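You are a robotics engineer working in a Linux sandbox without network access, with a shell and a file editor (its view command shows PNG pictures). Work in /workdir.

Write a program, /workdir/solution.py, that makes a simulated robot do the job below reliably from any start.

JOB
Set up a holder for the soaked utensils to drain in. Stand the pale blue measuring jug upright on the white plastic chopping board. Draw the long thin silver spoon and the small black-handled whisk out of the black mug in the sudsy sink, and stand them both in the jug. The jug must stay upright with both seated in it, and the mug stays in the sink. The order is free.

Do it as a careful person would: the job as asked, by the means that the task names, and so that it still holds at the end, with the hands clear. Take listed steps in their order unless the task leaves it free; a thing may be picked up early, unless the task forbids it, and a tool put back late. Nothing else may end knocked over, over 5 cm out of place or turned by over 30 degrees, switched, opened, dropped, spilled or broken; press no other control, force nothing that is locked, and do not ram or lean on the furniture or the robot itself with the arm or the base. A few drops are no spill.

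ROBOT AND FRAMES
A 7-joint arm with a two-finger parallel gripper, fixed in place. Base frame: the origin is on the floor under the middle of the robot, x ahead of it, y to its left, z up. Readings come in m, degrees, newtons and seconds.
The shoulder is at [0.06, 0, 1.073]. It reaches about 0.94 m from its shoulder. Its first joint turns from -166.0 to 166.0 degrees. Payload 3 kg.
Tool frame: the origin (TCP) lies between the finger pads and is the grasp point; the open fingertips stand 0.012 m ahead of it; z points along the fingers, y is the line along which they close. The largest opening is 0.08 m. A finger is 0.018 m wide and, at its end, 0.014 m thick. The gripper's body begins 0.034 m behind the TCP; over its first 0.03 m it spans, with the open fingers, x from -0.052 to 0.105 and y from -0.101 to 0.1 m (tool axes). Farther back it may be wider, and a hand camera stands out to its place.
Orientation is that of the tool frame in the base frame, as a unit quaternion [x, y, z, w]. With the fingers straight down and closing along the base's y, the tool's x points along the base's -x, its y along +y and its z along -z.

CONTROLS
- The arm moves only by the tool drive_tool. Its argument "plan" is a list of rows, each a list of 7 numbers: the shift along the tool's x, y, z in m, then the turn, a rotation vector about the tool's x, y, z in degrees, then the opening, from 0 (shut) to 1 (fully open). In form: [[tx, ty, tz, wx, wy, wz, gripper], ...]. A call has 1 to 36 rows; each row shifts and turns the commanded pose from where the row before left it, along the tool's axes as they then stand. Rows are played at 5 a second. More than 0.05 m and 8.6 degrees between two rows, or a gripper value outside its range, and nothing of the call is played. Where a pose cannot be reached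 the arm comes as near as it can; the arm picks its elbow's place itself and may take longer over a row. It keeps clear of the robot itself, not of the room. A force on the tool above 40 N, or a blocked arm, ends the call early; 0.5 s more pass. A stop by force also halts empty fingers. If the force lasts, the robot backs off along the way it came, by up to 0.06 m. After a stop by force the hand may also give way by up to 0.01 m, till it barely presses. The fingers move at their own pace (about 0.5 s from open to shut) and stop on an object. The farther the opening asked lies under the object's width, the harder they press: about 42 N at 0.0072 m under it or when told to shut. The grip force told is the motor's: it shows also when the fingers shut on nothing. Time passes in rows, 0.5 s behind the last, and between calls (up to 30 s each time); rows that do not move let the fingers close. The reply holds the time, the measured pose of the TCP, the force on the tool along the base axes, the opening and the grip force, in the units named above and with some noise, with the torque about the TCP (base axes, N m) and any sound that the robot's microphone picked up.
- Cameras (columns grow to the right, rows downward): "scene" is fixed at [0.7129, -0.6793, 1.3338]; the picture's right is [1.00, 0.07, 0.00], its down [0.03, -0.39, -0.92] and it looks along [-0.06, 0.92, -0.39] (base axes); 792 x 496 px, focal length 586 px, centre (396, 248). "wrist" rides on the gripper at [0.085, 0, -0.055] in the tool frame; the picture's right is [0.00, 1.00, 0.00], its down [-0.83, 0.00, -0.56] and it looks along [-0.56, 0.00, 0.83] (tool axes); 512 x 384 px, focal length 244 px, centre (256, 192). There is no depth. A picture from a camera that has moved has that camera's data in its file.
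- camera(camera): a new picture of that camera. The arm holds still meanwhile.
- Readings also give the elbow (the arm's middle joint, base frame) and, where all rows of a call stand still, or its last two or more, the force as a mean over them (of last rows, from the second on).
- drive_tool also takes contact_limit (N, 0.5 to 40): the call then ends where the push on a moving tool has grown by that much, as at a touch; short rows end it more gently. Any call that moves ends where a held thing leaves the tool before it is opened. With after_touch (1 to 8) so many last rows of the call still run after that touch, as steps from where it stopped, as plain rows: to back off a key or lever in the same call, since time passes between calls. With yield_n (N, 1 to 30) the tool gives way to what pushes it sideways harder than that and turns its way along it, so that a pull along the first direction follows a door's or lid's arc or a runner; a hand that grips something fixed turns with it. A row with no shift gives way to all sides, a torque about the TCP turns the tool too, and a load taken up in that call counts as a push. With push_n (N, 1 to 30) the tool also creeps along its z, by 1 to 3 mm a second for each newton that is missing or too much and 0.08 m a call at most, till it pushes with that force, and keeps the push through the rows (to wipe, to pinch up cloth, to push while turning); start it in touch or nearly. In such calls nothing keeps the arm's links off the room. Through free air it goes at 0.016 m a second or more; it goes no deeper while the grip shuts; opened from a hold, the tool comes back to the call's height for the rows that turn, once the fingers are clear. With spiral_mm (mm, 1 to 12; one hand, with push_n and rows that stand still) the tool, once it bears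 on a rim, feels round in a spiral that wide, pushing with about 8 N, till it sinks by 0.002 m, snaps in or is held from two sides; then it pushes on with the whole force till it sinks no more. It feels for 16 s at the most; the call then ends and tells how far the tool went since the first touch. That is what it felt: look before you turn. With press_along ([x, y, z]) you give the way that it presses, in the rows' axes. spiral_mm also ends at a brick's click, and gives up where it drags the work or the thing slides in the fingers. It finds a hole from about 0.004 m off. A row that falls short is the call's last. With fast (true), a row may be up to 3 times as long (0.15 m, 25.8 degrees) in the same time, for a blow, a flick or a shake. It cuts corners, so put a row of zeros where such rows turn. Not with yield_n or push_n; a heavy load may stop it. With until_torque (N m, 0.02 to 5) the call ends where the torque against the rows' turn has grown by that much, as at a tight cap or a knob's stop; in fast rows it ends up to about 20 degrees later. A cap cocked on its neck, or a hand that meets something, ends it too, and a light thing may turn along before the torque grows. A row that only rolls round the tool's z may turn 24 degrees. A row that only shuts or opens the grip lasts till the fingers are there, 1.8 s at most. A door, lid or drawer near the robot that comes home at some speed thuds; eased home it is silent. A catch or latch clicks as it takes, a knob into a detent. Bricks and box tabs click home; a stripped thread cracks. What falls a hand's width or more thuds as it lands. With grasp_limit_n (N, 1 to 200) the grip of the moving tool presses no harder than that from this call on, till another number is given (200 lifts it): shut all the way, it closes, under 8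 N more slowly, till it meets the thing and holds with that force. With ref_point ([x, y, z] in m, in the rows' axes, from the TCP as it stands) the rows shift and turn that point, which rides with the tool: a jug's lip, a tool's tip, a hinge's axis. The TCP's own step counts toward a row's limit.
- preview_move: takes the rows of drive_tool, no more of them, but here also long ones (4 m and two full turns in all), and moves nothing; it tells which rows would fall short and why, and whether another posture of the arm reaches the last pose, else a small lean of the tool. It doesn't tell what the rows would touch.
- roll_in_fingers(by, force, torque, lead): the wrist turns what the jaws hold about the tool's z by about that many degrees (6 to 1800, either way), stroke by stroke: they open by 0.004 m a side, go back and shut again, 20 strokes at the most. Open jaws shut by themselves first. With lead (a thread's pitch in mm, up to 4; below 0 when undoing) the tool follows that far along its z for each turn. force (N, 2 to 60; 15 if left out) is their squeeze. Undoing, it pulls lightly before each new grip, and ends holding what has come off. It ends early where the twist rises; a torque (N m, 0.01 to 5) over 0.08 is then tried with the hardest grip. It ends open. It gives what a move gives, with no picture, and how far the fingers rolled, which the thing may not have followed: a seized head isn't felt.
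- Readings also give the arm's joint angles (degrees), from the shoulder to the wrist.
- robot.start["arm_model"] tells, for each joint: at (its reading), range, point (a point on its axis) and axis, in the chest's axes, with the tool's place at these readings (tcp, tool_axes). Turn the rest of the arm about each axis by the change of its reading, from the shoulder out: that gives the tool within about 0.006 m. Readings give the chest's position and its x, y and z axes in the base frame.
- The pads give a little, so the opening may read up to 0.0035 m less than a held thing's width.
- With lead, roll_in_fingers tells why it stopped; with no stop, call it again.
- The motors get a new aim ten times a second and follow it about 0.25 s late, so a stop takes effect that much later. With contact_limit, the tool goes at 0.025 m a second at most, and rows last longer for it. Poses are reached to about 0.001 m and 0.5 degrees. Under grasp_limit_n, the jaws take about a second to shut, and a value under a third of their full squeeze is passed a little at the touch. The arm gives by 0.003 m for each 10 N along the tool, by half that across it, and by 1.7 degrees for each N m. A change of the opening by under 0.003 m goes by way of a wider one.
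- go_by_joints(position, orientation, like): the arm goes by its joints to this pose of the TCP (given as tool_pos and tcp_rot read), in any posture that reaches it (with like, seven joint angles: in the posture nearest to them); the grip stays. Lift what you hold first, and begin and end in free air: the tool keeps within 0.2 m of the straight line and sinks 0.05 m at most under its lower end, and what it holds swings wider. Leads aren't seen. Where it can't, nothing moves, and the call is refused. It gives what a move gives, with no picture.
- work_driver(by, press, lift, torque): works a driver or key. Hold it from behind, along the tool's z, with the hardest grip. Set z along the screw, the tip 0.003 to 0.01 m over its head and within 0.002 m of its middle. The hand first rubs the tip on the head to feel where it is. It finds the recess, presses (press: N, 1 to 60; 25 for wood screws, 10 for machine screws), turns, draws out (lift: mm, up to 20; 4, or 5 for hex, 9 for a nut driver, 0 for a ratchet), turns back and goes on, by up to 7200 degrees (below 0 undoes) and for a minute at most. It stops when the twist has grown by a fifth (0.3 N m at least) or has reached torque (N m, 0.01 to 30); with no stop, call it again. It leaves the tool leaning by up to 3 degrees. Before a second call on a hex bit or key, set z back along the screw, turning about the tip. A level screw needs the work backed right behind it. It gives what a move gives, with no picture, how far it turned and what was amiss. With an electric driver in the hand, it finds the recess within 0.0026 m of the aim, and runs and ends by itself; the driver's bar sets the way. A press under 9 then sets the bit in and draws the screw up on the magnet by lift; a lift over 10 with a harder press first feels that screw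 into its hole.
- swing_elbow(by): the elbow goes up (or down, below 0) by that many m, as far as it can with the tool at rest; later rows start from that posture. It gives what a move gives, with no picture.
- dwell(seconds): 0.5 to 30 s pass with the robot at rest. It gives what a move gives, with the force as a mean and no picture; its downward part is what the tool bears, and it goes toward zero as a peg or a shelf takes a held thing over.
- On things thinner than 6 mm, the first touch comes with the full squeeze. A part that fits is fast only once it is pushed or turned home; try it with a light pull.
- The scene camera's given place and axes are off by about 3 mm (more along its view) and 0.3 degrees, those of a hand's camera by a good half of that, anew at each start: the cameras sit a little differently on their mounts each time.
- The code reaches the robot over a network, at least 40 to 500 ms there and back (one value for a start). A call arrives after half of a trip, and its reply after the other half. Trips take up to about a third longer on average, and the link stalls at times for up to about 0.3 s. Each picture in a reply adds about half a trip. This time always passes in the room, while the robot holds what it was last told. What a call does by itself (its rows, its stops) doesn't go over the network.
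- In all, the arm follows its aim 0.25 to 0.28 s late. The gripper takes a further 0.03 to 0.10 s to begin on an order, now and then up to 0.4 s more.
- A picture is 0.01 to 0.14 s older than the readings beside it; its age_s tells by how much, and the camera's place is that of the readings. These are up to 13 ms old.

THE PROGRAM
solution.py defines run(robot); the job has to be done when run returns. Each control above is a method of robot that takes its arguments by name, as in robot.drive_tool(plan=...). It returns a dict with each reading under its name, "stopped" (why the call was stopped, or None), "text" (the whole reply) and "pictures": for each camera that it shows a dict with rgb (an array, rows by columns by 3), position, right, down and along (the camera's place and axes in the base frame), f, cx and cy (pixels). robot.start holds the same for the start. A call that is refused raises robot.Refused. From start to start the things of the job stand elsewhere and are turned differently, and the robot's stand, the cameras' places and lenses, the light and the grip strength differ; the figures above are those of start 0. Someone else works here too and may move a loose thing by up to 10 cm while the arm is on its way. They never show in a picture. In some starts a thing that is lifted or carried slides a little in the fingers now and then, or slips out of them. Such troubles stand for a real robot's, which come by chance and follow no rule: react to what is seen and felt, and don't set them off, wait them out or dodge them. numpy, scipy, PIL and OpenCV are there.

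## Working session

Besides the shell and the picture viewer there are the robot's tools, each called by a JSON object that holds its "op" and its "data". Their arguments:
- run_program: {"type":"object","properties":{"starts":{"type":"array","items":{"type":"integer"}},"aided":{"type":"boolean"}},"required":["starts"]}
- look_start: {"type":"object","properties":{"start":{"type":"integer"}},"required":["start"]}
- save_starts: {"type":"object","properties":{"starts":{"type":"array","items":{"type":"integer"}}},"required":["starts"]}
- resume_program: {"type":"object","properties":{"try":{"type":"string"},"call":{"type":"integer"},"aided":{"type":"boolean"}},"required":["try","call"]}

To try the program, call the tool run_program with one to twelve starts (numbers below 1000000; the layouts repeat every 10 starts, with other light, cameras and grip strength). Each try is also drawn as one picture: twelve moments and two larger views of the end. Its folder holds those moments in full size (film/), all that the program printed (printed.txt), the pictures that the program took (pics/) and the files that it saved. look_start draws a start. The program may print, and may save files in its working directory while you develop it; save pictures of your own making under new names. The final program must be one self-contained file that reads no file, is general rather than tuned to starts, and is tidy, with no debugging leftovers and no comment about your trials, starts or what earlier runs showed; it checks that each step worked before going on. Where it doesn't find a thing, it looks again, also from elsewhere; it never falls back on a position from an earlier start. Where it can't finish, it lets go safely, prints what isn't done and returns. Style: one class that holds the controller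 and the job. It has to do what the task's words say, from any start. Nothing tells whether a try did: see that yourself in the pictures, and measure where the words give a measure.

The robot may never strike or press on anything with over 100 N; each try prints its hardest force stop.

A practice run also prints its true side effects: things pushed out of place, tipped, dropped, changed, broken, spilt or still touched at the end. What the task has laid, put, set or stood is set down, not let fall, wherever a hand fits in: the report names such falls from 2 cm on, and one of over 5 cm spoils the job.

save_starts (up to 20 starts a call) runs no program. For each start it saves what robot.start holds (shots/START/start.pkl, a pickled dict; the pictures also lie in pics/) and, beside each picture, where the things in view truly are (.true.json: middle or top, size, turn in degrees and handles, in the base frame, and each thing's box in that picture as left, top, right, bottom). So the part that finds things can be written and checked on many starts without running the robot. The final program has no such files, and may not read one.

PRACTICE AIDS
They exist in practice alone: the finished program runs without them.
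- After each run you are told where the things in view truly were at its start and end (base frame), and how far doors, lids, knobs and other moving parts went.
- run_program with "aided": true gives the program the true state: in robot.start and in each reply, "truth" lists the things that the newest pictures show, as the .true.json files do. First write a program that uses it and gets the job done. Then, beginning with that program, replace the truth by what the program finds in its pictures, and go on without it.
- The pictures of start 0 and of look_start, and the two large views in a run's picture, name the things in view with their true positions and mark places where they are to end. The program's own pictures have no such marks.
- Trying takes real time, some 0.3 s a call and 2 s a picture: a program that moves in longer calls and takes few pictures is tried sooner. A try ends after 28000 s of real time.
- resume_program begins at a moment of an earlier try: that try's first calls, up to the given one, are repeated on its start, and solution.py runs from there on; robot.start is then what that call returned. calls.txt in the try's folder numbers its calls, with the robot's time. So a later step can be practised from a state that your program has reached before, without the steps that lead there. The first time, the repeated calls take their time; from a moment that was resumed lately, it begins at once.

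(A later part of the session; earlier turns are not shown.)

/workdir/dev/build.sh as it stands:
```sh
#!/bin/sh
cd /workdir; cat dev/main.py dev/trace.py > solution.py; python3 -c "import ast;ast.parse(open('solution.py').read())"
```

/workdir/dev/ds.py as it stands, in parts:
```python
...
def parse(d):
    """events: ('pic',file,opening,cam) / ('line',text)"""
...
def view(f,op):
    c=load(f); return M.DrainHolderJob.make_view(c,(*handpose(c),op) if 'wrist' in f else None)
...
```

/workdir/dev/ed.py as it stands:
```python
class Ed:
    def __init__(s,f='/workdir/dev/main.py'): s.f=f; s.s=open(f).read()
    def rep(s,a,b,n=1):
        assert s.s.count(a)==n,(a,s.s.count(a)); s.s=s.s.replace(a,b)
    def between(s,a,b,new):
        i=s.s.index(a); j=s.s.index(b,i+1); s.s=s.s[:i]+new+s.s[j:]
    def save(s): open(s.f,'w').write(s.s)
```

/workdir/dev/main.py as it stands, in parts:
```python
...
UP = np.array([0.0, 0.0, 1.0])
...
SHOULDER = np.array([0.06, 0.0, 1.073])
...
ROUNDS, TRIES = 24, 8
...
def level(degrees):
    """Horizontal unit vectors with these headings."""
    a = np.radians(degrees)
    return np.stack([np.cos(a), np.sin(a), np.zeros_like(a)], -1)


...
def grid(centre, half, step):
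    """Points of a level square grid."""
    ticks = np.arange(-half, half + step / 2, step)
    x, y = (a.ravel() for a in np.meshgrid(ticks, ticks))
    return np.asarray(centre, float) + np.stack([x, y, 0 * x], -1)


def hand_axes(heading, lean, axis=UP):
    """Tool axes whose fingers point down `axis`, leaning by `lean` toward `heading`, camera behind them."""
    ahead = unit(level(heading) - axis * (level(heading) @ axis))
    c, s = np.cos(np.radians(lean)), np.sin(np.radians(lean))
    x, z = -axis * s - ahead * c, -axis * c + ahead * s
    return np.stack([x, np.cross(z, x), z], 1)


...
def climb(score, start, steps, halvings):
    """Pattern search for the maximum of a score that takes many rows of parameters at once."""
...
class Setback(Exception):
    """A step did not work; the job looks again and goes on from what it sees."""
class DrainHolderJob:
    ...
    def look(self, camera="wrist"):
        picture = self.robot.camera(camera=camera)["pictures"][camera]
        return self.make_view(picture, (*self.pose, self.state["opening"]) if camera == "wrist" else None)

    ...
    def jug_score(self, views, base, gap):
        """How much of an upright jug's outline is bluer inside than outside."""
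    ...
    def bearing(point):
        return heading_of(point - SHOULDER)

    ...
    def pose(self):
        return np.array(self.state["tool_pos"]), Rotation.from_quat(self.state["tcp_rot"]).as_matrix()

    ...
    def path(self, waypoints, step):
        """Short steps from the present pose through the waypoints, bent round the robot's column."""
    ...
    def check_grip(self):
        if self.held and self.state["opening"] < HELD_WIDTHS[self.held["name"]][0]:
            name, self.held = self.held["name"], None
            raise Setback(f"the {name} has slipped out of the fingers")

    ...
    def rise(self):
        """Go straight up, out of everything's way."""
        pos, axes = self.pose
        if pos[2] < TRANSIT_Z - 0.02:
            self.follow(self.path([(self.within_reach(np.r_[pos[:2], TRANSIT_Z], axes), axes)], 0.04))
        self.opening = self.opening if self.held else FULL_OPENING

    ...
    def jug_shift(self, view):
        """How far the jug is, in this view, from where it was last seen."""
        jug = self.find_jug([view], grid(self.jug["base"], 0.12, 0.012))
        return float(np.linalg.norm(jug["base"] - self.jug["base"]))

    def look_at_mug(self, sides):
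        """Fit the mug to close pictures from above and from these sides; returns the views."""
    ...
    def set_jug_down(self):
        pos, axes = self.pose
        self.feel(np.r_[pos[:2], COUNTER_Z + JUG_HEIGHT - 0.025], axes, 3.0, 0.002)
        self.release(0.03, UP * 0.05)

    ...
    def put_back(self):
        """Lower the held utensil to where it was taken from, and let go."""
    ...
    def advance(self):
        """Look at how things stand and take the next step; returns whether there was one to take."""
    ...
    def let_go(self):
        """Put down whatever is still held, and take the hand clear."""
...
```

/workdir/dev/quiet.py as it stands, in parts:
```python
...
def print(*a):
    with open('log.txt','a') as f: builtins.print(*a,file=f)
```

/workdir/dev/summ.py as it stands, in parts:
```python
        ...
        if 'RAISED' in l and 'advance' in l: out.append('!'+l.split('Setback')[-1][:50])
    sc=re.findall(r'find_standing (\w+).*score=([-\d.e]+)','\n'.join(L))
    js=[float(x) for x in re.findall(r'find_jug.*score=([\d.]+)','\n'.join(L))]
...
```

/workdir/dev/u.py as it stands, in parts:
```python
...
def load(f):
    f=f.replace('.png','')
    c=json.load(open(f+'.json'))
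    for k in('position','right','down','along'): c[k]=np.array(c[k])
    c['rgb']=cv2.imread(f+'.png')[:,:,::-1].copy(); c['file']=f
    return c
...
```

{"op": "save_starts", "data": {"starts": [1009,1019,1029,1039,1049,1059,1069,1079,1089,1099,1109,1119,1129,1139,1149,1159,1169,1179,1189,1199]}}

```text
shots/1009: start.pkl, pics/000_scene.true.json, pics/000_wrist.true.json
shots/1019: start.pkl, pics/000_scene.true.json, pics/000_wrist.true.json
shots/1029: start.pkl, pics/000_scene.true.json, pics/000_wrist.true.json
shots/1039: start.pkl, pics/000_scene.true.json, pics/000_wrist.true.json
shots/1049: start.pkl, pics/000_scene.true.json, pics/000_wrist.true.json
shots/1059: start.pkl, pics/000_scene.true.json, pics/000_wrist.true.json
shots/1069: start.pkl, pics/000_scene.true.json, pics/000_wrist.true.json
shots/1079: start.pkl, pics/000_scene.true.json, pics/000_wrist.true.json
shots/1089: start.pkl, pics/000_scene.true.json, pics/000_wrist.true.json
shots/1099: start.pkl, pics/000_scene.true.json, pics/000_wrist.true.json
shots/1109: start.pkl, pics/000_scene.true.json, pics/000_wrist.true.json
shots/1119: start.pkl, pics/000_scene.true.json, pics/000_wrist.true.json
shots/1129: start.pkl, pics/000_scene.true.json, pics/000_wrist.true.json
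shots/1139: start.pkl, pics/000_scene.true.json, pics/000_wrist.true.json
shots/1149: start.pkl, pics/000_scene.true.json, pics/000_wrist.true.json
shots/1159: start.pkl, pics/000_scene.true.json, pics/000_wrist.true.json
shots/1169: start.pkl, pics/000_scene.true.json, pics/000_wrist.true.json
shots/1179: start.pkl, pics/000_scene.true.json, pics/000_wrist.true.json
shots/1189: start.pkl, pics/000_scene.true.json, pics/000_wrist.true.json
shots/1199: start.pkl, pics/000_scene.true.json, pics/000_wrist.true.json
```

{"op": "save_starts", "data": {"starts": [1004,1014,1024,1034,1044,1054,1064,1074,1008,1018,1028,1038,1209,1219,1229,1239,1249,1259,1269,1279]}}

```text
shots/1004: start.pkl, pics/000_scene.true.json, pics/000_wrist.true.json
shots/1014: start.pkl, pics/000_scene.true.json, pics/000_wrist.true.json
shots/1024: start.pkl, pics/000_scene.true.json, pics/000_wrist.true.json
shots/1034: start.pkl, pics/000_scene.true.json, pics/000_wrist.true.json
shots/1044: start.pkl, pics/000_scene.true.json, pics/000_wrist.true.json
shots/1054: start.pkl, pics/000_scene.true.json, pics/000_wrist.true.json
shots/1064: start.pkl, pics/000_scene.true.json, pics/000_wrist.true.json
shots/1074: start.pkl, pics/000_scene.true.json, pics/000_wrist.true.json
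shots/1008: start.pkl, pics/000_scene.true.json, pics/000_wrist.true.json
shots/1018: start.pkl, pics/000_scene.true.json, pics/000_wrist.true.json
shots/1028: start.pkl, pics/000_scene.true.json, pics/000_wrist.true.json
shots/1038: start.pkl, pics/000_scene.true.json, pics/000_wrist.true.json
shots/1209: start.pkl, pics/000_scene.true.json, pics/000_wrist.true.json
shots/1219: start.pkl, pics/000_scene.true.json, pics/000_wrist.true.json
shots/1229: start.pkl, pics/000_scene.true.json, pics/000_wrist.true.json
shots/1239: start.pkl, pics/000_scene.true.json, pics/000_wrist.true.json
shots/1249: start.pkl, pics/000_scene.true.json, pics/000_wrist.true.json
shots/1259: start.pkl, pics/000_scene.true.json, pics/000_wrist.true.json
shots/1269: start.pkl, pics/000_scene.true.json, pics/000_wrist.true.json
shots/1279: start.pkl, pics/000_scene.true.json, pics/000_wrist.true.json
```

```bash
cd /workdir; python3 - <<'E'
import pickle,glob,numpy as np
for f in sorted(glob.glob('shots/1???/start.pkl'),key=lambda f:(int(f.split('/')[1])%10,int(f.split('/')[1]))):
    s=pickle.load(open(f,'rb')); p=s['tool_pos']; b=np.degrees(np.arctan2(p[1],p[0]-0.06))
    if abs(b)>70: print(f.split('/')[1],round(b),p,s['joint angles'])
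E
```

```text
1034 85 [0.0944, 0.375, 1.2087] [72.7, -33.5, 9.1, 130.3, 5.1, 82.9, 79.7]
1074 97 [0.0042, 0.4289, 1.2047] [55.8, -28.6, 33.1, 122.4, 15.3, 82.4, 83.5]
1019 113 [-0.0815, 0.326, 1.2387] [42.9, -57.6, 40.3, 125.2, 34.1, 102.5, 75.7]
1039 91 [0.0465, 0.5376, 1.1684] [72.7, -4.8, 18.1, 109.4, 1.5, 75.1, 90.3]
1049 101 [-0.0224, 0.4084, 1.157] [60.1, -32.0, 33.9, 131.5, 17.7, 76.5, 85.6]
1099 107 [-0.0875, 0.4773, 1.1612] [67.0, -14.1, 36.5, 117.5, 8.6, 74.0, 100.3]
1109 108 [-0.0984, 0.4751, 1.2384] [69.5, -13.2, 34.2, 105.8, 7.4, 85.2, 102.3]
1119 87 [0.0856, 0.5327, 1.2416] [76.8, -4.8, 9.9, 98.9, 0.8, 85.8, 86.6]
1199 113 [-0.1115, 0.395, 1.1438] [30.7, -60.3, 57.4, 127.5, 47.2, 94.0, 72.7]
1209 107 [-0.0661, 0.4052, 1.2342] [75.2, -27.2, 24.9, 119.2, 11.1, 85.8, 96.9]
1239 103 [-0.0517, 0.4824, 1.1917] [43.5, -20.9, 51.0, 113.8, 16.3, 80.1, 89.7]
1249 87 [0.0852, 0.5391, 1.2131] [80.4, -4.1, 6.7, 102.4, 0.5, 81.7, 86.9]
1269 108 [-0.0776, 0.4187, 1.145] [85.2, -22.7, 20.1, 129.8, 8.0, 71.8, 101.3]
```

```bash
cd /workdir/dev; cat > exp.py <<'E'

def run(robot):
    job = DrainHolderJob(robot)
    def go(h, like=True):
        h = float(h)
        try:
            job.state = robot.go_by_joints(position=(SHOULDER + level(h) * 0.42 + UP * 0.29).tolist(), orientation=Rotation.from_matrix(hand_axes(h, 0)).as_quat().tolist(), **({'like': [h, -15, 0, 90, 0, 105, 0]} if like else {}))
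            print(h, 'ok', job.state['joint angles'], job.state['time_s'], job.state['stopped']); return True
        except robot.Refused as e: print(h, e)
    if go(70): return
    if go(-90): return
    go(160, False)
    if go(-90): return
    go(-160, False)
    go(-90)
E
cat main.py exp.py > ../solution.py
```

```text
(no output)
```

{"op": "run_program", "data": {"starts": [39,1019,1199,1099,1109,1209,1239,1269,1049]}}

```text
start 39: the program ran to its end; ended at 7 s after 6 calls; force stops 0; side effects: none; picture: runs/026_start39/film.png
truly, at the start (base frame, m): measuring jug middle [-0.002, 0.745, 0.972], turned 141.0 degrees; plastic board middle [0.174, 0.492, 0.905], turned -50.0 degrees; long spoon middle [0.674, 0.539, 0.87], turned -113.0 degrees; small whisk middle [0.666, 0.484, 0.845], turned 129.0 degrees
truly, at the end (base frame, m): measuring jug middle [-0.002, 0.745, 0.972], turned 141.0 degrees; plastic board middle [0.174, 0.492, 0.905], turned -50.0 degrees; long spoon middle [0.674, 0.539, 0.87], turned -113.0 degrees; small whisk middle [0.666, 0.484, 0.845], turned 129.0 degrees
70.0 it found no way there; nothing moved
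-90.0 it found no way there; nothing moved
160.0 ok [80.9, -37.3, 46.8, 92.8, 28.7, 112.1, -27.4] 3.7 None
-90.0 it found no way there; nothing moved
-160.0 ok [135.0, -29.6, 42.5, 93.5, 20.7, 108.3, -19.9] 6.4 None
-90.0 it found no way there; nothing moved

start 1019: the program ran to its end; ended at 6 s after 6 calls; force stops 0; side effects: none; picture: runs/026_start1019/film.png
truly, at the start (base frame, m): measuring jug middle [-0.002, 0.745, 0.972], turned 141.0 degrees; plastic board middle [0.174, 0.492, 0.905], turned -50.0 degrees; long spoon middle [0.674, 0.539, 0.87], turned -113.0 degrees; small whisk middle [0.666, 0.484, 0.845], turned 129.0 degrees
truly, at the end (base frame, m): measuring jug middle [-0.002, 0.745, 0.972], turned 141.0 degrees; plastic board middle [0.174, 0.492, 0.905], turned -50.0 degrees; long spoon middle [0.674, 0.539, 0.87], turned -113.0 degrees; small whisk middle [0.666, 0.484, 0.845], turned 129.0 degrees
70.0 it found no way there; nothing moved
-90.0 it found no way there; nothing moved
160.0 ok [88.0, -33.4, 45.1, 93.3, 24.4, 109.7, -23.5] 3.5 None
-90.0 it found no way there; nothing moved
-160.0 ok [135.3, -29.8, 42.4, 93.7, 20.6, 108.0, -19.7] 5.9 None
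-90.0 it found no way there; nothing moved

start 1199: the program ran to its end; ended at 6 s after 6 calls; force stops 0; side effects: none; picture: runs/026_start1199/film.png
truly, at the start (base frame, m): measuring jug middle [-0.002, 0.745, 0.972], turned 141.0 degrees; plastic board middle [0.174, 0.492, 0.905], turned -50.0 degrees; long spoon middle [0.674, 0.539, 0.87], turned -113.0 degrees; jug top [0.009, 0.736, 0.904], turned 141.0 degrees; small whisk middle [0.666, 0.484, 0.845], turned 129.0 degrees
truly, at the end (base frame, m): measuring jug middle [-0.002, 0.745, 0.972], turned 141.0 degrees; plastic board middle [0.174, 0.492, 0.905], turned -50.0 degrees; long spoon middle [0.674, 0.539, 0.87], turned -113.0 degrees; small whisk middle [0.666, 0.484, 0.845], turned 129.0 degrees
70.0 it found no way there; nothing moved
-90.0 it found no way there; nothing moved
160.0 ok [85.1, -34.9, 46.0, 93.1, 26.0, 110.6, -25.0] 3.2 None
-90.0 it found no way there; nothing moved
-160.0 ok [135.2, -29.5, 42.6, 93.4, 20.4, 108.3, -19.5] 5.5 None
-90.0 it found no way there; nothing moved

start 1099: the program ran to its end; ended at 3 s after 1 calls; force stops 0; side effects: none; picture: runs/026_start1099/film.png
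truly, at the start (base frame, m): measuring jug middle [-0.002, 0.745, 0.972], turned 141.0 degrees; plastic board middle [0.174, 0.492, 0.905], turned -50.0 degrees; long spoon middle [0.674, 0.539, 0.87], turned -113.0 degrees; small whisk middle [0.666, 0.484, 0.845], turned 129.0 degrees
truly, at the end (base frame, m): measuring jug middle [-0.002, 0.745, 0.972], turned 141.0 degrees; plastic board middle [0.174, 0.492, 0.905], turned -50.0 degrees; long spoon middle [0.674, 0.539, 0.87], turned -113.0 degrees; small whisk middle [0.666, 0.484, 0.845], turned 129.0 degrees
70.0 ok [66.9, -18.2, 2.3, 94.5, 0.7, 103.9, -0.8] 3.2 None

start 1109: the program ran to its end; ended at 4 s after 1 calls; force stops 0; side effects: none; picture: runs/026_start1109/film.png
truly, at the start (base frame, m): measuring jug middle [-0.002, 0.745, 0.972], turned 141.0 degrees; plastic board middle [0.174, 0.492, 0.905], turned -50.0 degrees; long spoon middle [0.674, 0.539, 0.87], turned -113.0 degrees; small whisk middle [0.666, 0.484, 0.845], turned 129.0 degrees
truly, at the end (base frame, m): measuring jug middle [-0.002, 0.745, 0.972], turned 141.0 degrees; plastic board middle [0.174, 0.492, 0.905], turned -50.0 degrees; long spoon middle [0.674, 0.539, 0.87], turned -113.0 degrees; small whisk middle [0.666, 0.484, 0.845], turned 129.0 degrees
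70.0 ok [66.0, -18.5, 3.0, 94.8, 1.0, 103.7, -0.9] 3.5 None

start 1209: the program ran to its end; ended at 4 s after 1 calls; force stops 0; side effects: none; picture: runs/026_start1209/film.png
truly, at the start (base frame, m): measuring jug middle [-0.002, 0.745, 0.972], turned 141.0 degrees; plastic board middle [0.174, 0.492, 0.905], turned -50.0 degrees; long spoon middle [0.674, 0.538, 0.87], turned -113.0 degrees; small whisk middle [0.666, 0.484, 0.845], turned 129.0 degrees
truly, at the end (base frame, m): measuring jug middle [-0.002, 0.745, 0.972], turned 141.0 degrees; plastic board middle [0.174, 0.492, 0.905], turned -50.0 degrees; long spoon middle [0.674, 0.538, 0.87], turned -113.0 degrees; small whisk middle [0.666, 0.484, 0.845], turned 129.0 degrees
70.0 ok [65.8, -18.4, 3.2, 94.6, 1.1, 103.9, -1.1] 4.1 None

start 1239: the program ran to its end; ended at 4 s after 1 calls; force stops 0; side effects: none; picture: runs/026_start1239/film.png
truly, at the start (base frame, m): measuring jug middle [-0.002, 0.745, 0.972], turned 141.0 degrees; plastic board middle [0.174, 0.492, 0.905], turned -50.0 degrees; long spoon middle [0.674, 0.539, 0.87], turned -113.0 degrees; small whisk middle [0.666, 0.484, 0.845], turned 129.0 degrees
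truly, at the end (base frame, m): measuring jug middle [-0.002, 0.745, 0.972], turned 141.0 degrees; plastic board middle [0.174, 0.492, 0.905], turned -50.0 degrees; long spoon middle [0.674, 0.539, 0.87], turned -113.0 degrees; small whisk middle [0.666, 0.484, 0.845], turned 129.0 degrees
70.0 ok [67.2, -18.5, 2.0, 94.8, 0.8, 103.6, -0.9] 3.5 None

start 1269: the program ran to its end; ended at 3 s after 1 calls; force stops 0; side effects: none; picture: runs/026_start1269/film.png
truly, at the start (base frame, m): measuring jug middle [-0.002, 0.745, 0.972], turned 141.0 degrees; plastic board middle [0.174, 0.492, 0.905], turned -50.0 degrees; long spoon middle [0.674, 0.539, 0.87], turned -113.0 degrees; small whisk middle [0.666, 0.484, 0.845], turned 129.0 degrees
truly, at the end (base frame, m): measuring jug middle [-0.002, 0.745, 0.972], turned 141.0 degrees; plastic board middle [0.174, 0.492, 0.905], turned -50.0 degrees; long spoon middle [0.674, 0.539, 0.87], turned -113.0 degrees; small whisk middle [0.666, 0.484, 0.845], turned 129.0 degrees
70.0 ok [70.1, -18.4, -0.2, 94.7, 0.1, 103.7, 0.2] 3.2 None

start 1049: the program ran to its end; ended at 3 s after 1 calls; force stops 0; side effects: none; picture: runs/026_start1049/film.png
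truly, at the start (base frame, m): measuring jug middle [-0.002, 0.745, 0.972], turned 141.0 degrees; plastic board middle [0.174, 0.492, 0.905], turned -50.0 degrees; long spoon middle [0.674, 0.538, 0.87], turned -113.0 degrees; jug top [0.009, 0.736, 0.904], turned 141.0 degrees; small whisk middle [0.666, 0.484, 0.845], turned 129.0 degrees
truly, at the end (base frame, m): measuring jug middle [-0.002, 0.745, 0.972], turned 141.0 degrees; plastic board middle [0.174, 0.492, 0.905], turned -50.0 degrees; long spoon middle [0.674, 0.538, 0.87], turned -113.0 degrees; small whisk middle [0.666, 0.484, 0.845], turned 129.0 degrees
70.0 ok [63.5, -18.5, 4.8, 94.8, 1.6, 103.7, -1.5] 2.9 None
```

```bash
cd /workdir; python3 - <<'E'
import pickle,numpy as np
from scipy.spatial.transform import Rotation as R
s=pickle.load(open('shots/39/start.pkl','rb')); m=s['arm_model']
def fk(q):
    P=np.array(m['point']+[m['tcp']],float); A=np.array(m['axis'],float); T=np.array(m['tool_axes']).T
    for i in range(7):
        r=R.from_rotvec(A[i]*np.radians(q[i]-m['at'][i])).as_matrix()
        P[i+1:]=(P[i+1:]-P[i])@r.T+P[i]; A[i+1:]=A[i+1:]@r.T; T=r@T
    return np.round(P[[3,4,7]]+[0,0,1.073],3).tolist(), np.round(T[:,2],2)
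for q in ([81,-37,47,93,29,112,-27],[70,-18,0,95,0,104,0],[60,-35,0,50,0,100,0],[70,-45,0,60,0,110,0],[70,-55,0,70,0,110,0],[70,-40,0,50,0,100,0],[70,-40,0,55,0,75,0]): print(q,fk(q))
E
```

```text
[81, -37, 47, 93, 29, 112, -27] ([[-0.022, -0.134, 1.359], [-0.275, 0.082, 1.568], [-0.336, 0.143, 1.361]], array([-0.  , -0.01, -1.  ]))
[70, -18, 0, 95, 0, 104, 0] ([[0.053, -0.018, 1.399], [0.175, 0.316, 1.566], [0.204, 0.395, 1.357]], array([-0.01, -0.02, -1.  ]))
[60, -35, 0, 50, 0, 100, 0] ([[0.003, -0.098, 1.379], [0.013, -0.081, 1.771], [0.125, 0.113, 1.764]], array([ 0.45,  0.78, -0.42]))
[70, -45, 0, 60, 0, 110, 0] ([[0.003, -0.155, 1.355], [0.01, -0.137, 1.747], [0.085, 0.07, 1.7]], array([ 0.28,  0.77, -0.57]))
[70, -55, 0, 70, 0, 110, 0] ([[-0.012, -0.199, 1.322], [-0.006, -0.18, 1.714], [0.07, 0.026, 1.667]], array([ 0.28,  0.77, -0.57]))
[70, -40, 0, 50, 0, 100, 0] ([[0.012, -0.131, 1.368], [0.007, -0.145, 1.761], [0.084, 0.066, 1.772]], array([ 0.32,  0.88, -0.34]))
[70, -40, 0, 55, 0, 75, 0] ([[0.012, -0.131, 1.368], [0.019, -0.113, 1.76], [0.09, 0.082, 1.848]], array([ 0.34,  0.94, -0.  ]))
```

```bash
cd /workdir/dev; cat > exp.py <<'E'

def run(robot):
    job = DrainHolderJob(robot)
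    def go(h, r=0.42, z=0.29, lean=0, like=True):
        h = float(h)
        try:
            job.state = robot.go_by_joints(position=(SHOULDER + level(h) * r + UP * z).tolist(), orientation=Rotation.from_matrix(hand_axes(h, lean)).as_quat().tolist(), **({'like': [h, -15, 0, 90, 0, 105, 0]} if like else {}))
            print(h, r, z, 'ok', job.state['joint angles'], job.state['time_s'], job.state['stopped']); return True
        except robot.Refused as e: print(h, r, z, e)
    for _ in range(2):
        go(160, like=False)
        go(70, 0.07, 0.63, 55)
        if go(70): break
E
cat main.py exp.py > ../solution.py
```

```text
(no output)
```

{"op": "run_program", "data": {"starts": [39,1019,1199]}}

```text
start 39: the program ran to its end; ended at 10 s after 6 calls; force stops 0; side effects: none; picture: runs/027_start39/film.png
truly, at the start (base frame, m): measuring jug middle [-0.002, 0.745, 0.972], turned 141.0 degrees; plastic board middle [0.174, 0.492, 0.905], turned -50.0 degrees; long spoon middle [0.674, 0.539, 0.87], turned -113.0 degrees; small whisk middle [0.666, 0.484, 0.845], turned 129.0 degrees
truly, at the end (base frame, m): measuring jug middle [-0.002, 0.745, 0.972], turned 141.0 degrees; plastic board middle [0.174, 0.492, 0.905], turned -50.0 degrees; long spoon middle [0.674, 0.539, 0.87], turned -113.0 degrees; small whisk middle [0.666, 0.484, 0.845], turned 129.0 degrees
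160.0 0.42 0.29 ok [81.0, -37.1, 46.9, 92.6, 28.3, 112.2, -27.3] 3.3 None
70.0 0.07 0.63 it found no way there; nothing moved
70.0 0.42 0.29 it found no way there; nothing moved
160.0 0.42 0.29 ok [80.9, -37.1, 47.0, 92.6, 28.3, 112.2, -27.1] 4.7 None
70.0 0.07 0.63 ok [37.9, -41.9, -9.7, 56.2, 30.7, 116.6, -15.7] 7.8 None
70.0 0.42 0.29 ok [67.6, -18.3, 1.9, 94.6, 0.4, 103.7, -0.4] 9.8 None

start 1019: the program ran to its end; ended at 9 s after 3 calls; force stops 0; side effects: none; picture: runs/027_start1019/film.png
truly, at the start (base frame, m): measuring jug middle [-0.002, 0.745, 0.972], turned 141.0 degrees; plastic board middle [0.174, 0.492, 0.905], turned -50.0 degrees; long spoon middle [0.674, 0.539, 0.87], turned -113.0 degrees; small whisk middle [0.666, 0.484, 0.845], turned 129.0 degrees
truly, at the end (base frame, m): measuring jug middle [-0.002, 0.745, 0.972], turned 141.0 degrees; plastic board middle [0.174, 0.492, 0.905], turned -50.0 degrees; long spoon middle [0.674, 0.539, 0.87], turned -113.0 degrees; small whisk middle [0.666, 0.484, 0.845], turned 129.0 degrees
160.0 0.42 0.29 ok [87.5, -33.6, 45.3, 93.3, 24.5, 109.7, -23.6] 3.2 None
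70.0 0.07 0.63 ok [36.8, -42.0, -9.8, 56.6, 31.4, 116.4, -16.1] 6.9 None
70.0 0.42 0.29 ok [67.3, -18.4, 2.1, 94.8, 0.6, 103.7, -0.6] 8.8 None

start 1199: the program ran to its end; ended at 9 s after 3 calls; force stops 0; side effects: none; picture: runs/027_start1199/film.png
truly, at the start (base frame, m): measuring jug middle [-0.002, 0.745, 0.972], turned 141.0 degrees; plastic board middle [0.174, 0.492, 0.905], turned -50.0 degrees; long spoon middle [0.674, 0.539, 0.87], turned -113.0 degrees; jug top [0.009, 0.736, 0.904], turned 141.0 degrees; small whisk middle [0.666, 0.484, 0.845], turned 129.0 degrees
truly, at the end (base frame, m): measuring jug middle [-0.002, 0.745, 0.972], turned 141.0 degrees; plastic board middle [0.174, 0.492, 0.905], turned -50.0 degrees; long spoon middle [0.674, 0.539, 0.87], turned -113.0 degrees; small whisk middle [0.666, 0.484, 0.845], turned 129.0 degrees
160.0 0.42 0.29 ok [84.0, -35.3, 46.3, 92.8, 26.4, 111.1, -25.4] 3.1 None
70.0 0.07 0.63 ok [38.4, -42.2, -9.4, 56.6, 30.1, 116.1, -15.4] 6.4 None
70.0 0.42 0.29 ok [67.3, -18.3, 1.9, 94.6, 0.7, 104.0, -0.5] 9.0 None
```

```bash
cd /workdir/dev; cat t11.py; cat ds.py; grep -h -B1 jug_shift ../runs/01[156]*/log.txt | grep find_jug | sed 's/.*score=//; s/}.*//' | sort -n | tr '\n' ' '
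```

```text
import sys
from ds import *
from main import *
from multiprocessing import Pool
def items(pattern):
    out=[]
    for d in sorted(glob.glob('/workdir/runs/'+pattern)):
        ev=parse(d); pend=[]; good=None
        for e in ev:
            if e[0]=='pic':
                if 'wrist' in e[1]: pend.append(e[1:])
                else: pend=[]
                continue
            l=e[1]
            if 'find_board' in l or 'find_mug' in l: pend=[]
            if 'find_jug' in l:
                b=np.array(eval(re.search(r'base=(\[.*?\])',l).group(1))); sc=float(re.search(r'score=([\d.]+)',l).group(1))
                for p in pend:
                    if load(p[0])['position'][2]<1.33 and sc>0.15: out.append((p,b,len(pend)))
                pend=[]
    return out
core = np.array([level(a) * r + UP * z for a in range(0, 360, 60) for r, z in ((0.035, 0.012), (0.04, 0.07), (0.045, 0.135))])
def one(it):
    p,b,n=it; j=job(); v=view(*p)
    pale,free=read(v,'pale',b+core)
    cool,_=read(v,'cool',b+core)
    xy,s=climb(lambda rows:[j.jug_score([v],np.r_[q,b[2]],1.6) for q in rows],b[:2],[0.002]*2,2)
    return (pale*free).sum()/max(free.sum(),14), s, np.linalg.norm(xy-b[:2]), np.median(cool), n
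if __name__=='__main__':
    cv2.setNumThreads(1)
    I=items('009_*')+items('010_*')+items('011_*')+items('013_start23')[:30]
    pickle.dump(I,open('jugviews.pkl','wb'))
    with Pool(2) as p: R=np.array(p.map(one,I))
    print(len(I)); print(np.round(np.percentile(R,[0,1,5,25,50,100],axis=0),3))
    for k in (0,1):
        for i in np.argsort(R[:,k])[:10]: print(I[i][0][0][-32:],np.round(R[i],3))
        print()
import re
from u import *
import main as M
def job():
    j=M.DrainHolderJob.__new__(M.DrainHolderJob); j.held=None; j.in_jug={}; return j
def parse(d):
    """events: ('pic',file,opening,cam) / ('line',text)"""
    fs=sorted(glob.glob(d+'/pics/*.png'))[2:]; k=0; ev=[]; op=0.08
    for l in open(d+'/log.txt'):
        m=re.search(r' o ([\d.]+) ',l)
        if m and 'drive' in l: op=float(m.group(1))
        if re.match(r'\d+ camera',l): ev.append(('pic',fs[k],op)); k+=1
        else: ev.append(('line',l))
    return ev
def view(f,op):
    c=load(f); return M.DrainHolderJob.make_view(c,(*handpose(c),op) if 'wrist' in f else None)
def sets(pattern):
    out=[]
    for d in sorted(glob.glob('/workdir/runs/'+pattern)):
        ev=parse(d); pend=[]; seated=set(); last=None; indraw=False
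        for e in ev:
            if e[0]=='pic':
                if 'wrist' in e[1]: pend.append(e[1:])
                continue
            l=e[1]
            if 'find_board' in l: pend=[]
            if 'find_jug' in l:
                if len(pend)>=2 and len(pend)<=3: out.append(dict(d=d,kind='jug',pics=pend,base=np.array(eval(re.search(r'base=(\[.*?\])',l).group(1))),has=set(seated)))
                pend=[]
            if 'find_mug' in l and len(pend)==4 and 'seat' not in l:
                rim=np.array(eval(re.search(r'rim=(\[.*?\])',l).group(1)))
                if load(pend[-1][0])['position'][2]<1.15: out.append(dict(d=d,kind='mug',pics=pend,rim=rim,has={'whisk','spoon'}-seated))
                pend=[]
            if 'draw' in l and '->' in l and 'plan' not in l: last=l.split()[1]; pend=[]
            if l.strip().startswith('seat') and '-> None' in l: seated.add(last); pend=[]
    return out
if __name__=='__main__':
    S=sets('009_*')+sets('011_*'); pickle.dump(S,open('sets.pkl','wb'))
    import collections; print(collections.Counter((s['kind'],len(s['pics']),tuple(sorted(s['has']))) for s in S))
0 0.1287 0.1423 0.1486 0.1487 0.15 0.1538 0.1585 0.1689 0.2037 0.2388 0.2464 0.25 0.2719 0.2793 0.289 0.3045 0.3073 0.3452 0.3529 0.3553 0.3588 0.3628 0.3676 0.371 0.3714 0.3778 0.3809 0.3865 0.3904 0.3975 0.4007 0.404 0.4089 0.4094 0.4095 0.4349 0.4366 0.4409 0.4424 0.4519 0.4567 0.4589 0.4664 0.4789 0.4942 0.5037 0.5082 0.5144 0.5145 0.5219 0.5223 0.5264 0.5286 0.5335 0.547 0.5492 0.5512 0.5563 0.5602 0.5627 0.5631 0.5632 0.5646 0.5668 0.5722 0.5778 0.5808 0.5809 0.5814 0.5825 0.5827 0.5924 0.5944 0.5953 0.602 0.6121 0.6213 0.6366 0.6402 0.6422 0.6428 0.6478 0.6484 0.6486 0.649 0.6511 0.6527 0.6535 0.6541 0.6554 0.6574 0.6589 0.661 0.6621 0.666 0.6687 0.671 0.671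 0.6728 0.6743 0.6747 0.6843 0.6851 0.6927 0.6937 0.6956 0.6963 0.6977 0.7038 0.7508 0.7511 0.7516 0.7534 0.7539 0.7876 0.7878 0.788 0.7944 0.8007 0.8036 0.8048 0.8208 
```

```bash
cd /workdir/dev; cat > e1.py <<'E'
from ed import Ed
e=Ed()
e.rep('''        base = max(bases[np.argsort(-fill)[:30]], key=lambda b: self.jug_score(views, b, 7.0))
        for gap, step in ((5.0, 0.004), (1.6, 0.002)):
            xy, score = climb(lambda rows: [self.jug_score(views, np.r_[p, base[2]], gap) for p in rows],
                              base[:2], [step] * 2, 2)
            base = np.r_[xy, base[2]]
''','''        bluest = max(bases[np.argsort(-fill)[:30]], key=lambda b: self.jug_score(views, b, 7.0))
        base, score = max((self.fit_jug(views, start) for start in (bluest, bases.mean(0))), key=lambda fit: fit[1])
''')
e.rep('''    def find_jug(self, views, bases):
''','''    def fit_jug(self, views, base):
        """The base next to this one that fits the jug's outline best, and its score."""
        for gap, step in ((5.0, 0.004), (1.6, 0.002)):
            xy, score = climb(lambda rows: [self.jug_score(views, np.r_[p, base[2]], gap) for p in rows],
                              base[:2], [step] * 2, 2)
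            base = np.r_[xy, base[2]]
        return base, score

    def find_jug(self, views, bases):
''')
e.between('    def straighten(self):','    # ------------------------------------------------------------------ looking round','''    def hop(self, heading, out, up, lean=0.0, elbow_up=True):
        """Go by the joints to a pose `out` from the shoulder and `up` above it; returns whether a way was found."""
        posture = {"like": [heading, -15, 0, 90, 0, 105, 0]} if elbow_up else {}
        try:
            self.state = self.robot.go_by_joints(
                position=(SHOULDER + level(heading) * out + UP * up).tolist(),
                orientation=Rotation.from_matrix(hand_axes(heading, lean)).as_quat().tolist(), **posture)
        except self.robot.Refused:
            return False
        self.check_grip()
        return True

    def straighten(self):
        """Go to a high pose with the elbow up; an arm that is behind the pole on its stand goes over its shoulder."""
        heading = float(np.clip(self.bearing(self.pose[0]), -50, 70))
        for _ in range(8):
            if self.hop(heading, 0.42, 0.29):
                return
            if self.bearing(self.pose[0]) > 90 and not self.held:
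                self.hop(160.0, 0.42, 0.29, elbow_up=False)
                self.hop(heading, 0.07, 0.63, lean=55.0)

    def recover(self):
        """Get out from among the things after a setback."""
        if self.held and self.held["name"] == "jug":
            self.set_jug_down()
        self.rise()
        self.straighten()

''')
e.rep('(100, 50, 0, -60)','(95, 50, 0, -60)')
e.rep('''                if self.held:
                    self.set_jug_down() if self.held["name"] == "jug" else self.put_back()
                return self.rise()
''','''                if self.held and self.held["name"] == "jug":
                    self.set_jug_down()
                elif self.held:
                    self.put_back()
                self.rise()
                return
''')
e.between('        afresh = True\n','        self.let_go()\n','''        prepare = self.straighten
        for _ in range(ROUNDS):
            try:
                prepare()
                if not self.advance():
                    break
                prepare = self.rise
            except (Setback, self.robot.Refused) as trouble:
                print(f"Looking again, as {trouble}.")
                prepare = self.recover
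''')
e.save()
E
python3 e1.py; cat > t14.py <<'E'
# all jug_shift views: old result, new result
from ds import *
from main import *
from multiprocessing import Pool
def items():
    out=[]
    for d in sorted(glob.glob('/workdir/runs/01[1356]_*')):
        if not os.path.exists(d+'/log.txt'): continue
        try: ev=parse(d)
        except Exception as e: continue
        known=[]; 
        for i,e in enumerate(ev):
            if e[0]=='pic': last=e[1:]; continue
            l=e[1]
            if 'find_jug' in l:
                b=np.array(eval(re.search(r'base=(\[.*?\])',l).group(1))); sc=float(re.search(r'score=([\d.]+)',l).group(1))
                if i+1<len(ev) and 'jug_shift' in ev[i+1][1]:
                    out.append((last,known[-2],b,sc,float(ev[i+1][1].split()[2])))
                else: known.append(b)
    return out
def one(it):
    p,base,b,sc,sh=it; j=job(); v=view(*p)
    r=j.find_jug([v],grid(base,0.12,0.012)); m=j.fit_jug([v],base)
    return sc,sh,r['score'],np.linalg.norm(r['base']-base),m[1],np.linalg.norm(m[0]-base)
if __name__=='__main__':
    import os
    cv2.setNumThreads(1); I=items()
    with Pool(2) as p: R=np.array(p.map(one,I))
    for it,r in zip(I,R):
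        if r[1]>0.008 and 'wrist' in it[0][0] or r[1]>0.02 or r[2]<0.3: print(it[0][0][14:],np.round(r,3))
    print(len(I))
E
python3 t14.py
```

```text
011_start19/pics/024_wrist.png [0.685 0.079 0.716 0.079 0.041 0.014]
011_start40/pics/066_scene.png [0.    0.093 0.199 0.093 0.067 0.01 ]
011_start41/pics/071_scene.png [0.673 0.023 0.673 0.023 0.673 0.023]
011_start41/pics/110_scene.png [0.662 0.022 0.662 0.022 0.662 0.022]
011_start43/pics/027_wrist.png [0.272 0.001 0.272 0.001 0.272 0.001]
011_start46/pics/069_scene.png [0.129 0.079 0.169 0.002 0.169 0.003]
011_start46/pics/131_scene.png [0.25  0.002 0.25  0.002 0.25  0.003]
011_start50/pics/024_wrist.png [0.547 0.068 0.547 0.068 0.036 0.007]
013_start23/pics/027_wrist.png [0.077 0.09  0.127 0.015 0.127 0.015]
016_start30/pics/026_wrist.png [0.651 0.097 0.661 0.097 0.022 0.01 ]
016_start30/pics/142_scene.png [0.239 0.052 0.33  0.007 0.33  0.007]
016_start30/pics/192_scene.png [0.169 0.067 0.236 0.005 0.236 0.005]
016_start33/pics/027_wrist.png [0.246 0.007 0.246 0.007 0.246 0.007]
016_start34/pics/025_wrist.png [0.289 0.003 0.291 0.003 0.291 0.003]
016_start34/pics/028_wrist.png [0.279 0.002 0.279 0.001 0.279 0.001]
016_start35/pics/027_wrist.png [0.149 0.025 0.64  0.001 0.64  0.001]
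016_start35/pics/043_wrist.png [0.15  0.039 0.648 0.001 0.648 0.001]
016_start35/pics/059_wrist.png [0.154 0.04  0.644 0.001 0.644 0.001]
016_start35/pics/074_wrist.png [0.204 0.06  0.644 0.001 0.644 0.001]
016_start35/pics/090_wrist.png [0.158 0.041 0.649 0.001 0.649 0.001]
016_start35/pics/105_wrist.png [0.149 0.026 0.644 0.001 0.644 0.001]
016_start35/pics/122_wrist.png [0.142 0.037 0.644 0.001 0.644 0.001]
128
```

```bash
cd /workdir/dev; cat > e2.py <<'E'
from ed import Ed
e=Ed()
e.between('    def jug_shift(self, view):','    def look_at_mug(','''    def check_jug(self, view, tolerance):
        """Stop if this view shows the jug away from its place, unless closer looks have twice found it still there."""
        base = self.jug["base"]
        jug = self.find_jug([view], grid(base, 0.12, 0.012))
        moved = np.linalg.norm(jug["base"] - base) > (tolerance if jug["score"] > 0.25 else tolerance + 0.012)
        if moved and sum(np.linalg.norm(base - spot) < 0.006 for spot in self.doubted) < 2:
            self.doubted.append(base)
            raise Setback("the jug seems to have been moved")

''')
e.rep('''            if self.jug_shift(self.look()) > 0.009:
                raise Setback("the jug has been moved")
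''','''            self.check_jug(self.look(), 0.009)
''')
e.rep('''            if not self.held.get("doubted") and self.jug_shift(view) > 0.025:
                self.held["doubted"] = True
                raise Setback("the jug seems to have been moved")
''','''            self.check_jug(view, 0.027)
''')
e.rep('''        self.before, self.failed_picks = {}, []
''','''        self.before, self.failed_picks, self.doubted = {}, [], []
''')
e.save()
E
python3 e2.py; sed -i "s/'jug_shift'/'check_jug', 'hop'/" trace.py; ./build.sh; cat summ2.py
```

```text
import sys,re,glob
for d in sorted(glob.glob('/workdir/runs/'+sys.argv[1]+'*')):
    print(d.split('/')[-1]); zs=None
    for l in open(d+'/log.txt'):
        sc=re.search(r'score=([-\d.e]+)',l)
        if 'DROP' in l: print('\n  DROP',l.split()[1],end=' ')
        elif 'find_fallen' in l: print('ff%.2f'%float(sc.group(1)),end=' ')
        elif 'find_lying' in l: print('fl%.2f'%float(sc.group(1)),'z',*[x[:5] for x in re.findall(r'(?:foot|tip)=\[.*?, .*?, (.*?)\]',l)],end=' ')
        elif 'plan_pick' in l and 'RAISED' not in l: print('reach',l.split(')')[0].split()[-1],end=' ')
        elif 'measure_held' in l: print('m'+l.split('->')[1].split('[')[0].strip(),end=' ')
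        elif 'plan_seat' in l and 'RAISED' not in l: zs=float(re.findall(r'\(\[.*?, .*?, (.*?)\]',l)[0])
        elif "'contact_limit': 2.5" in l:
            z=float(re.findall(r' t [\d.]+ \[.*?, .*?, (.*?)\]',l)[0]); st='stopped' in l
            if zs and (st or z<zs): print(f"dz={1000*(z-zs):.0f}{'c' if st else ''}",end=' ')
        elif 'advance RAISED' in l and 'test' not in l: print('!'+l.split('Setback')[-1][6:40].strip(),end=' ')
        if 'heard' in l: print('<'+l.split('heard:')[1].strip("'] \n")[:20]+'>',end=' ')
    print()
```

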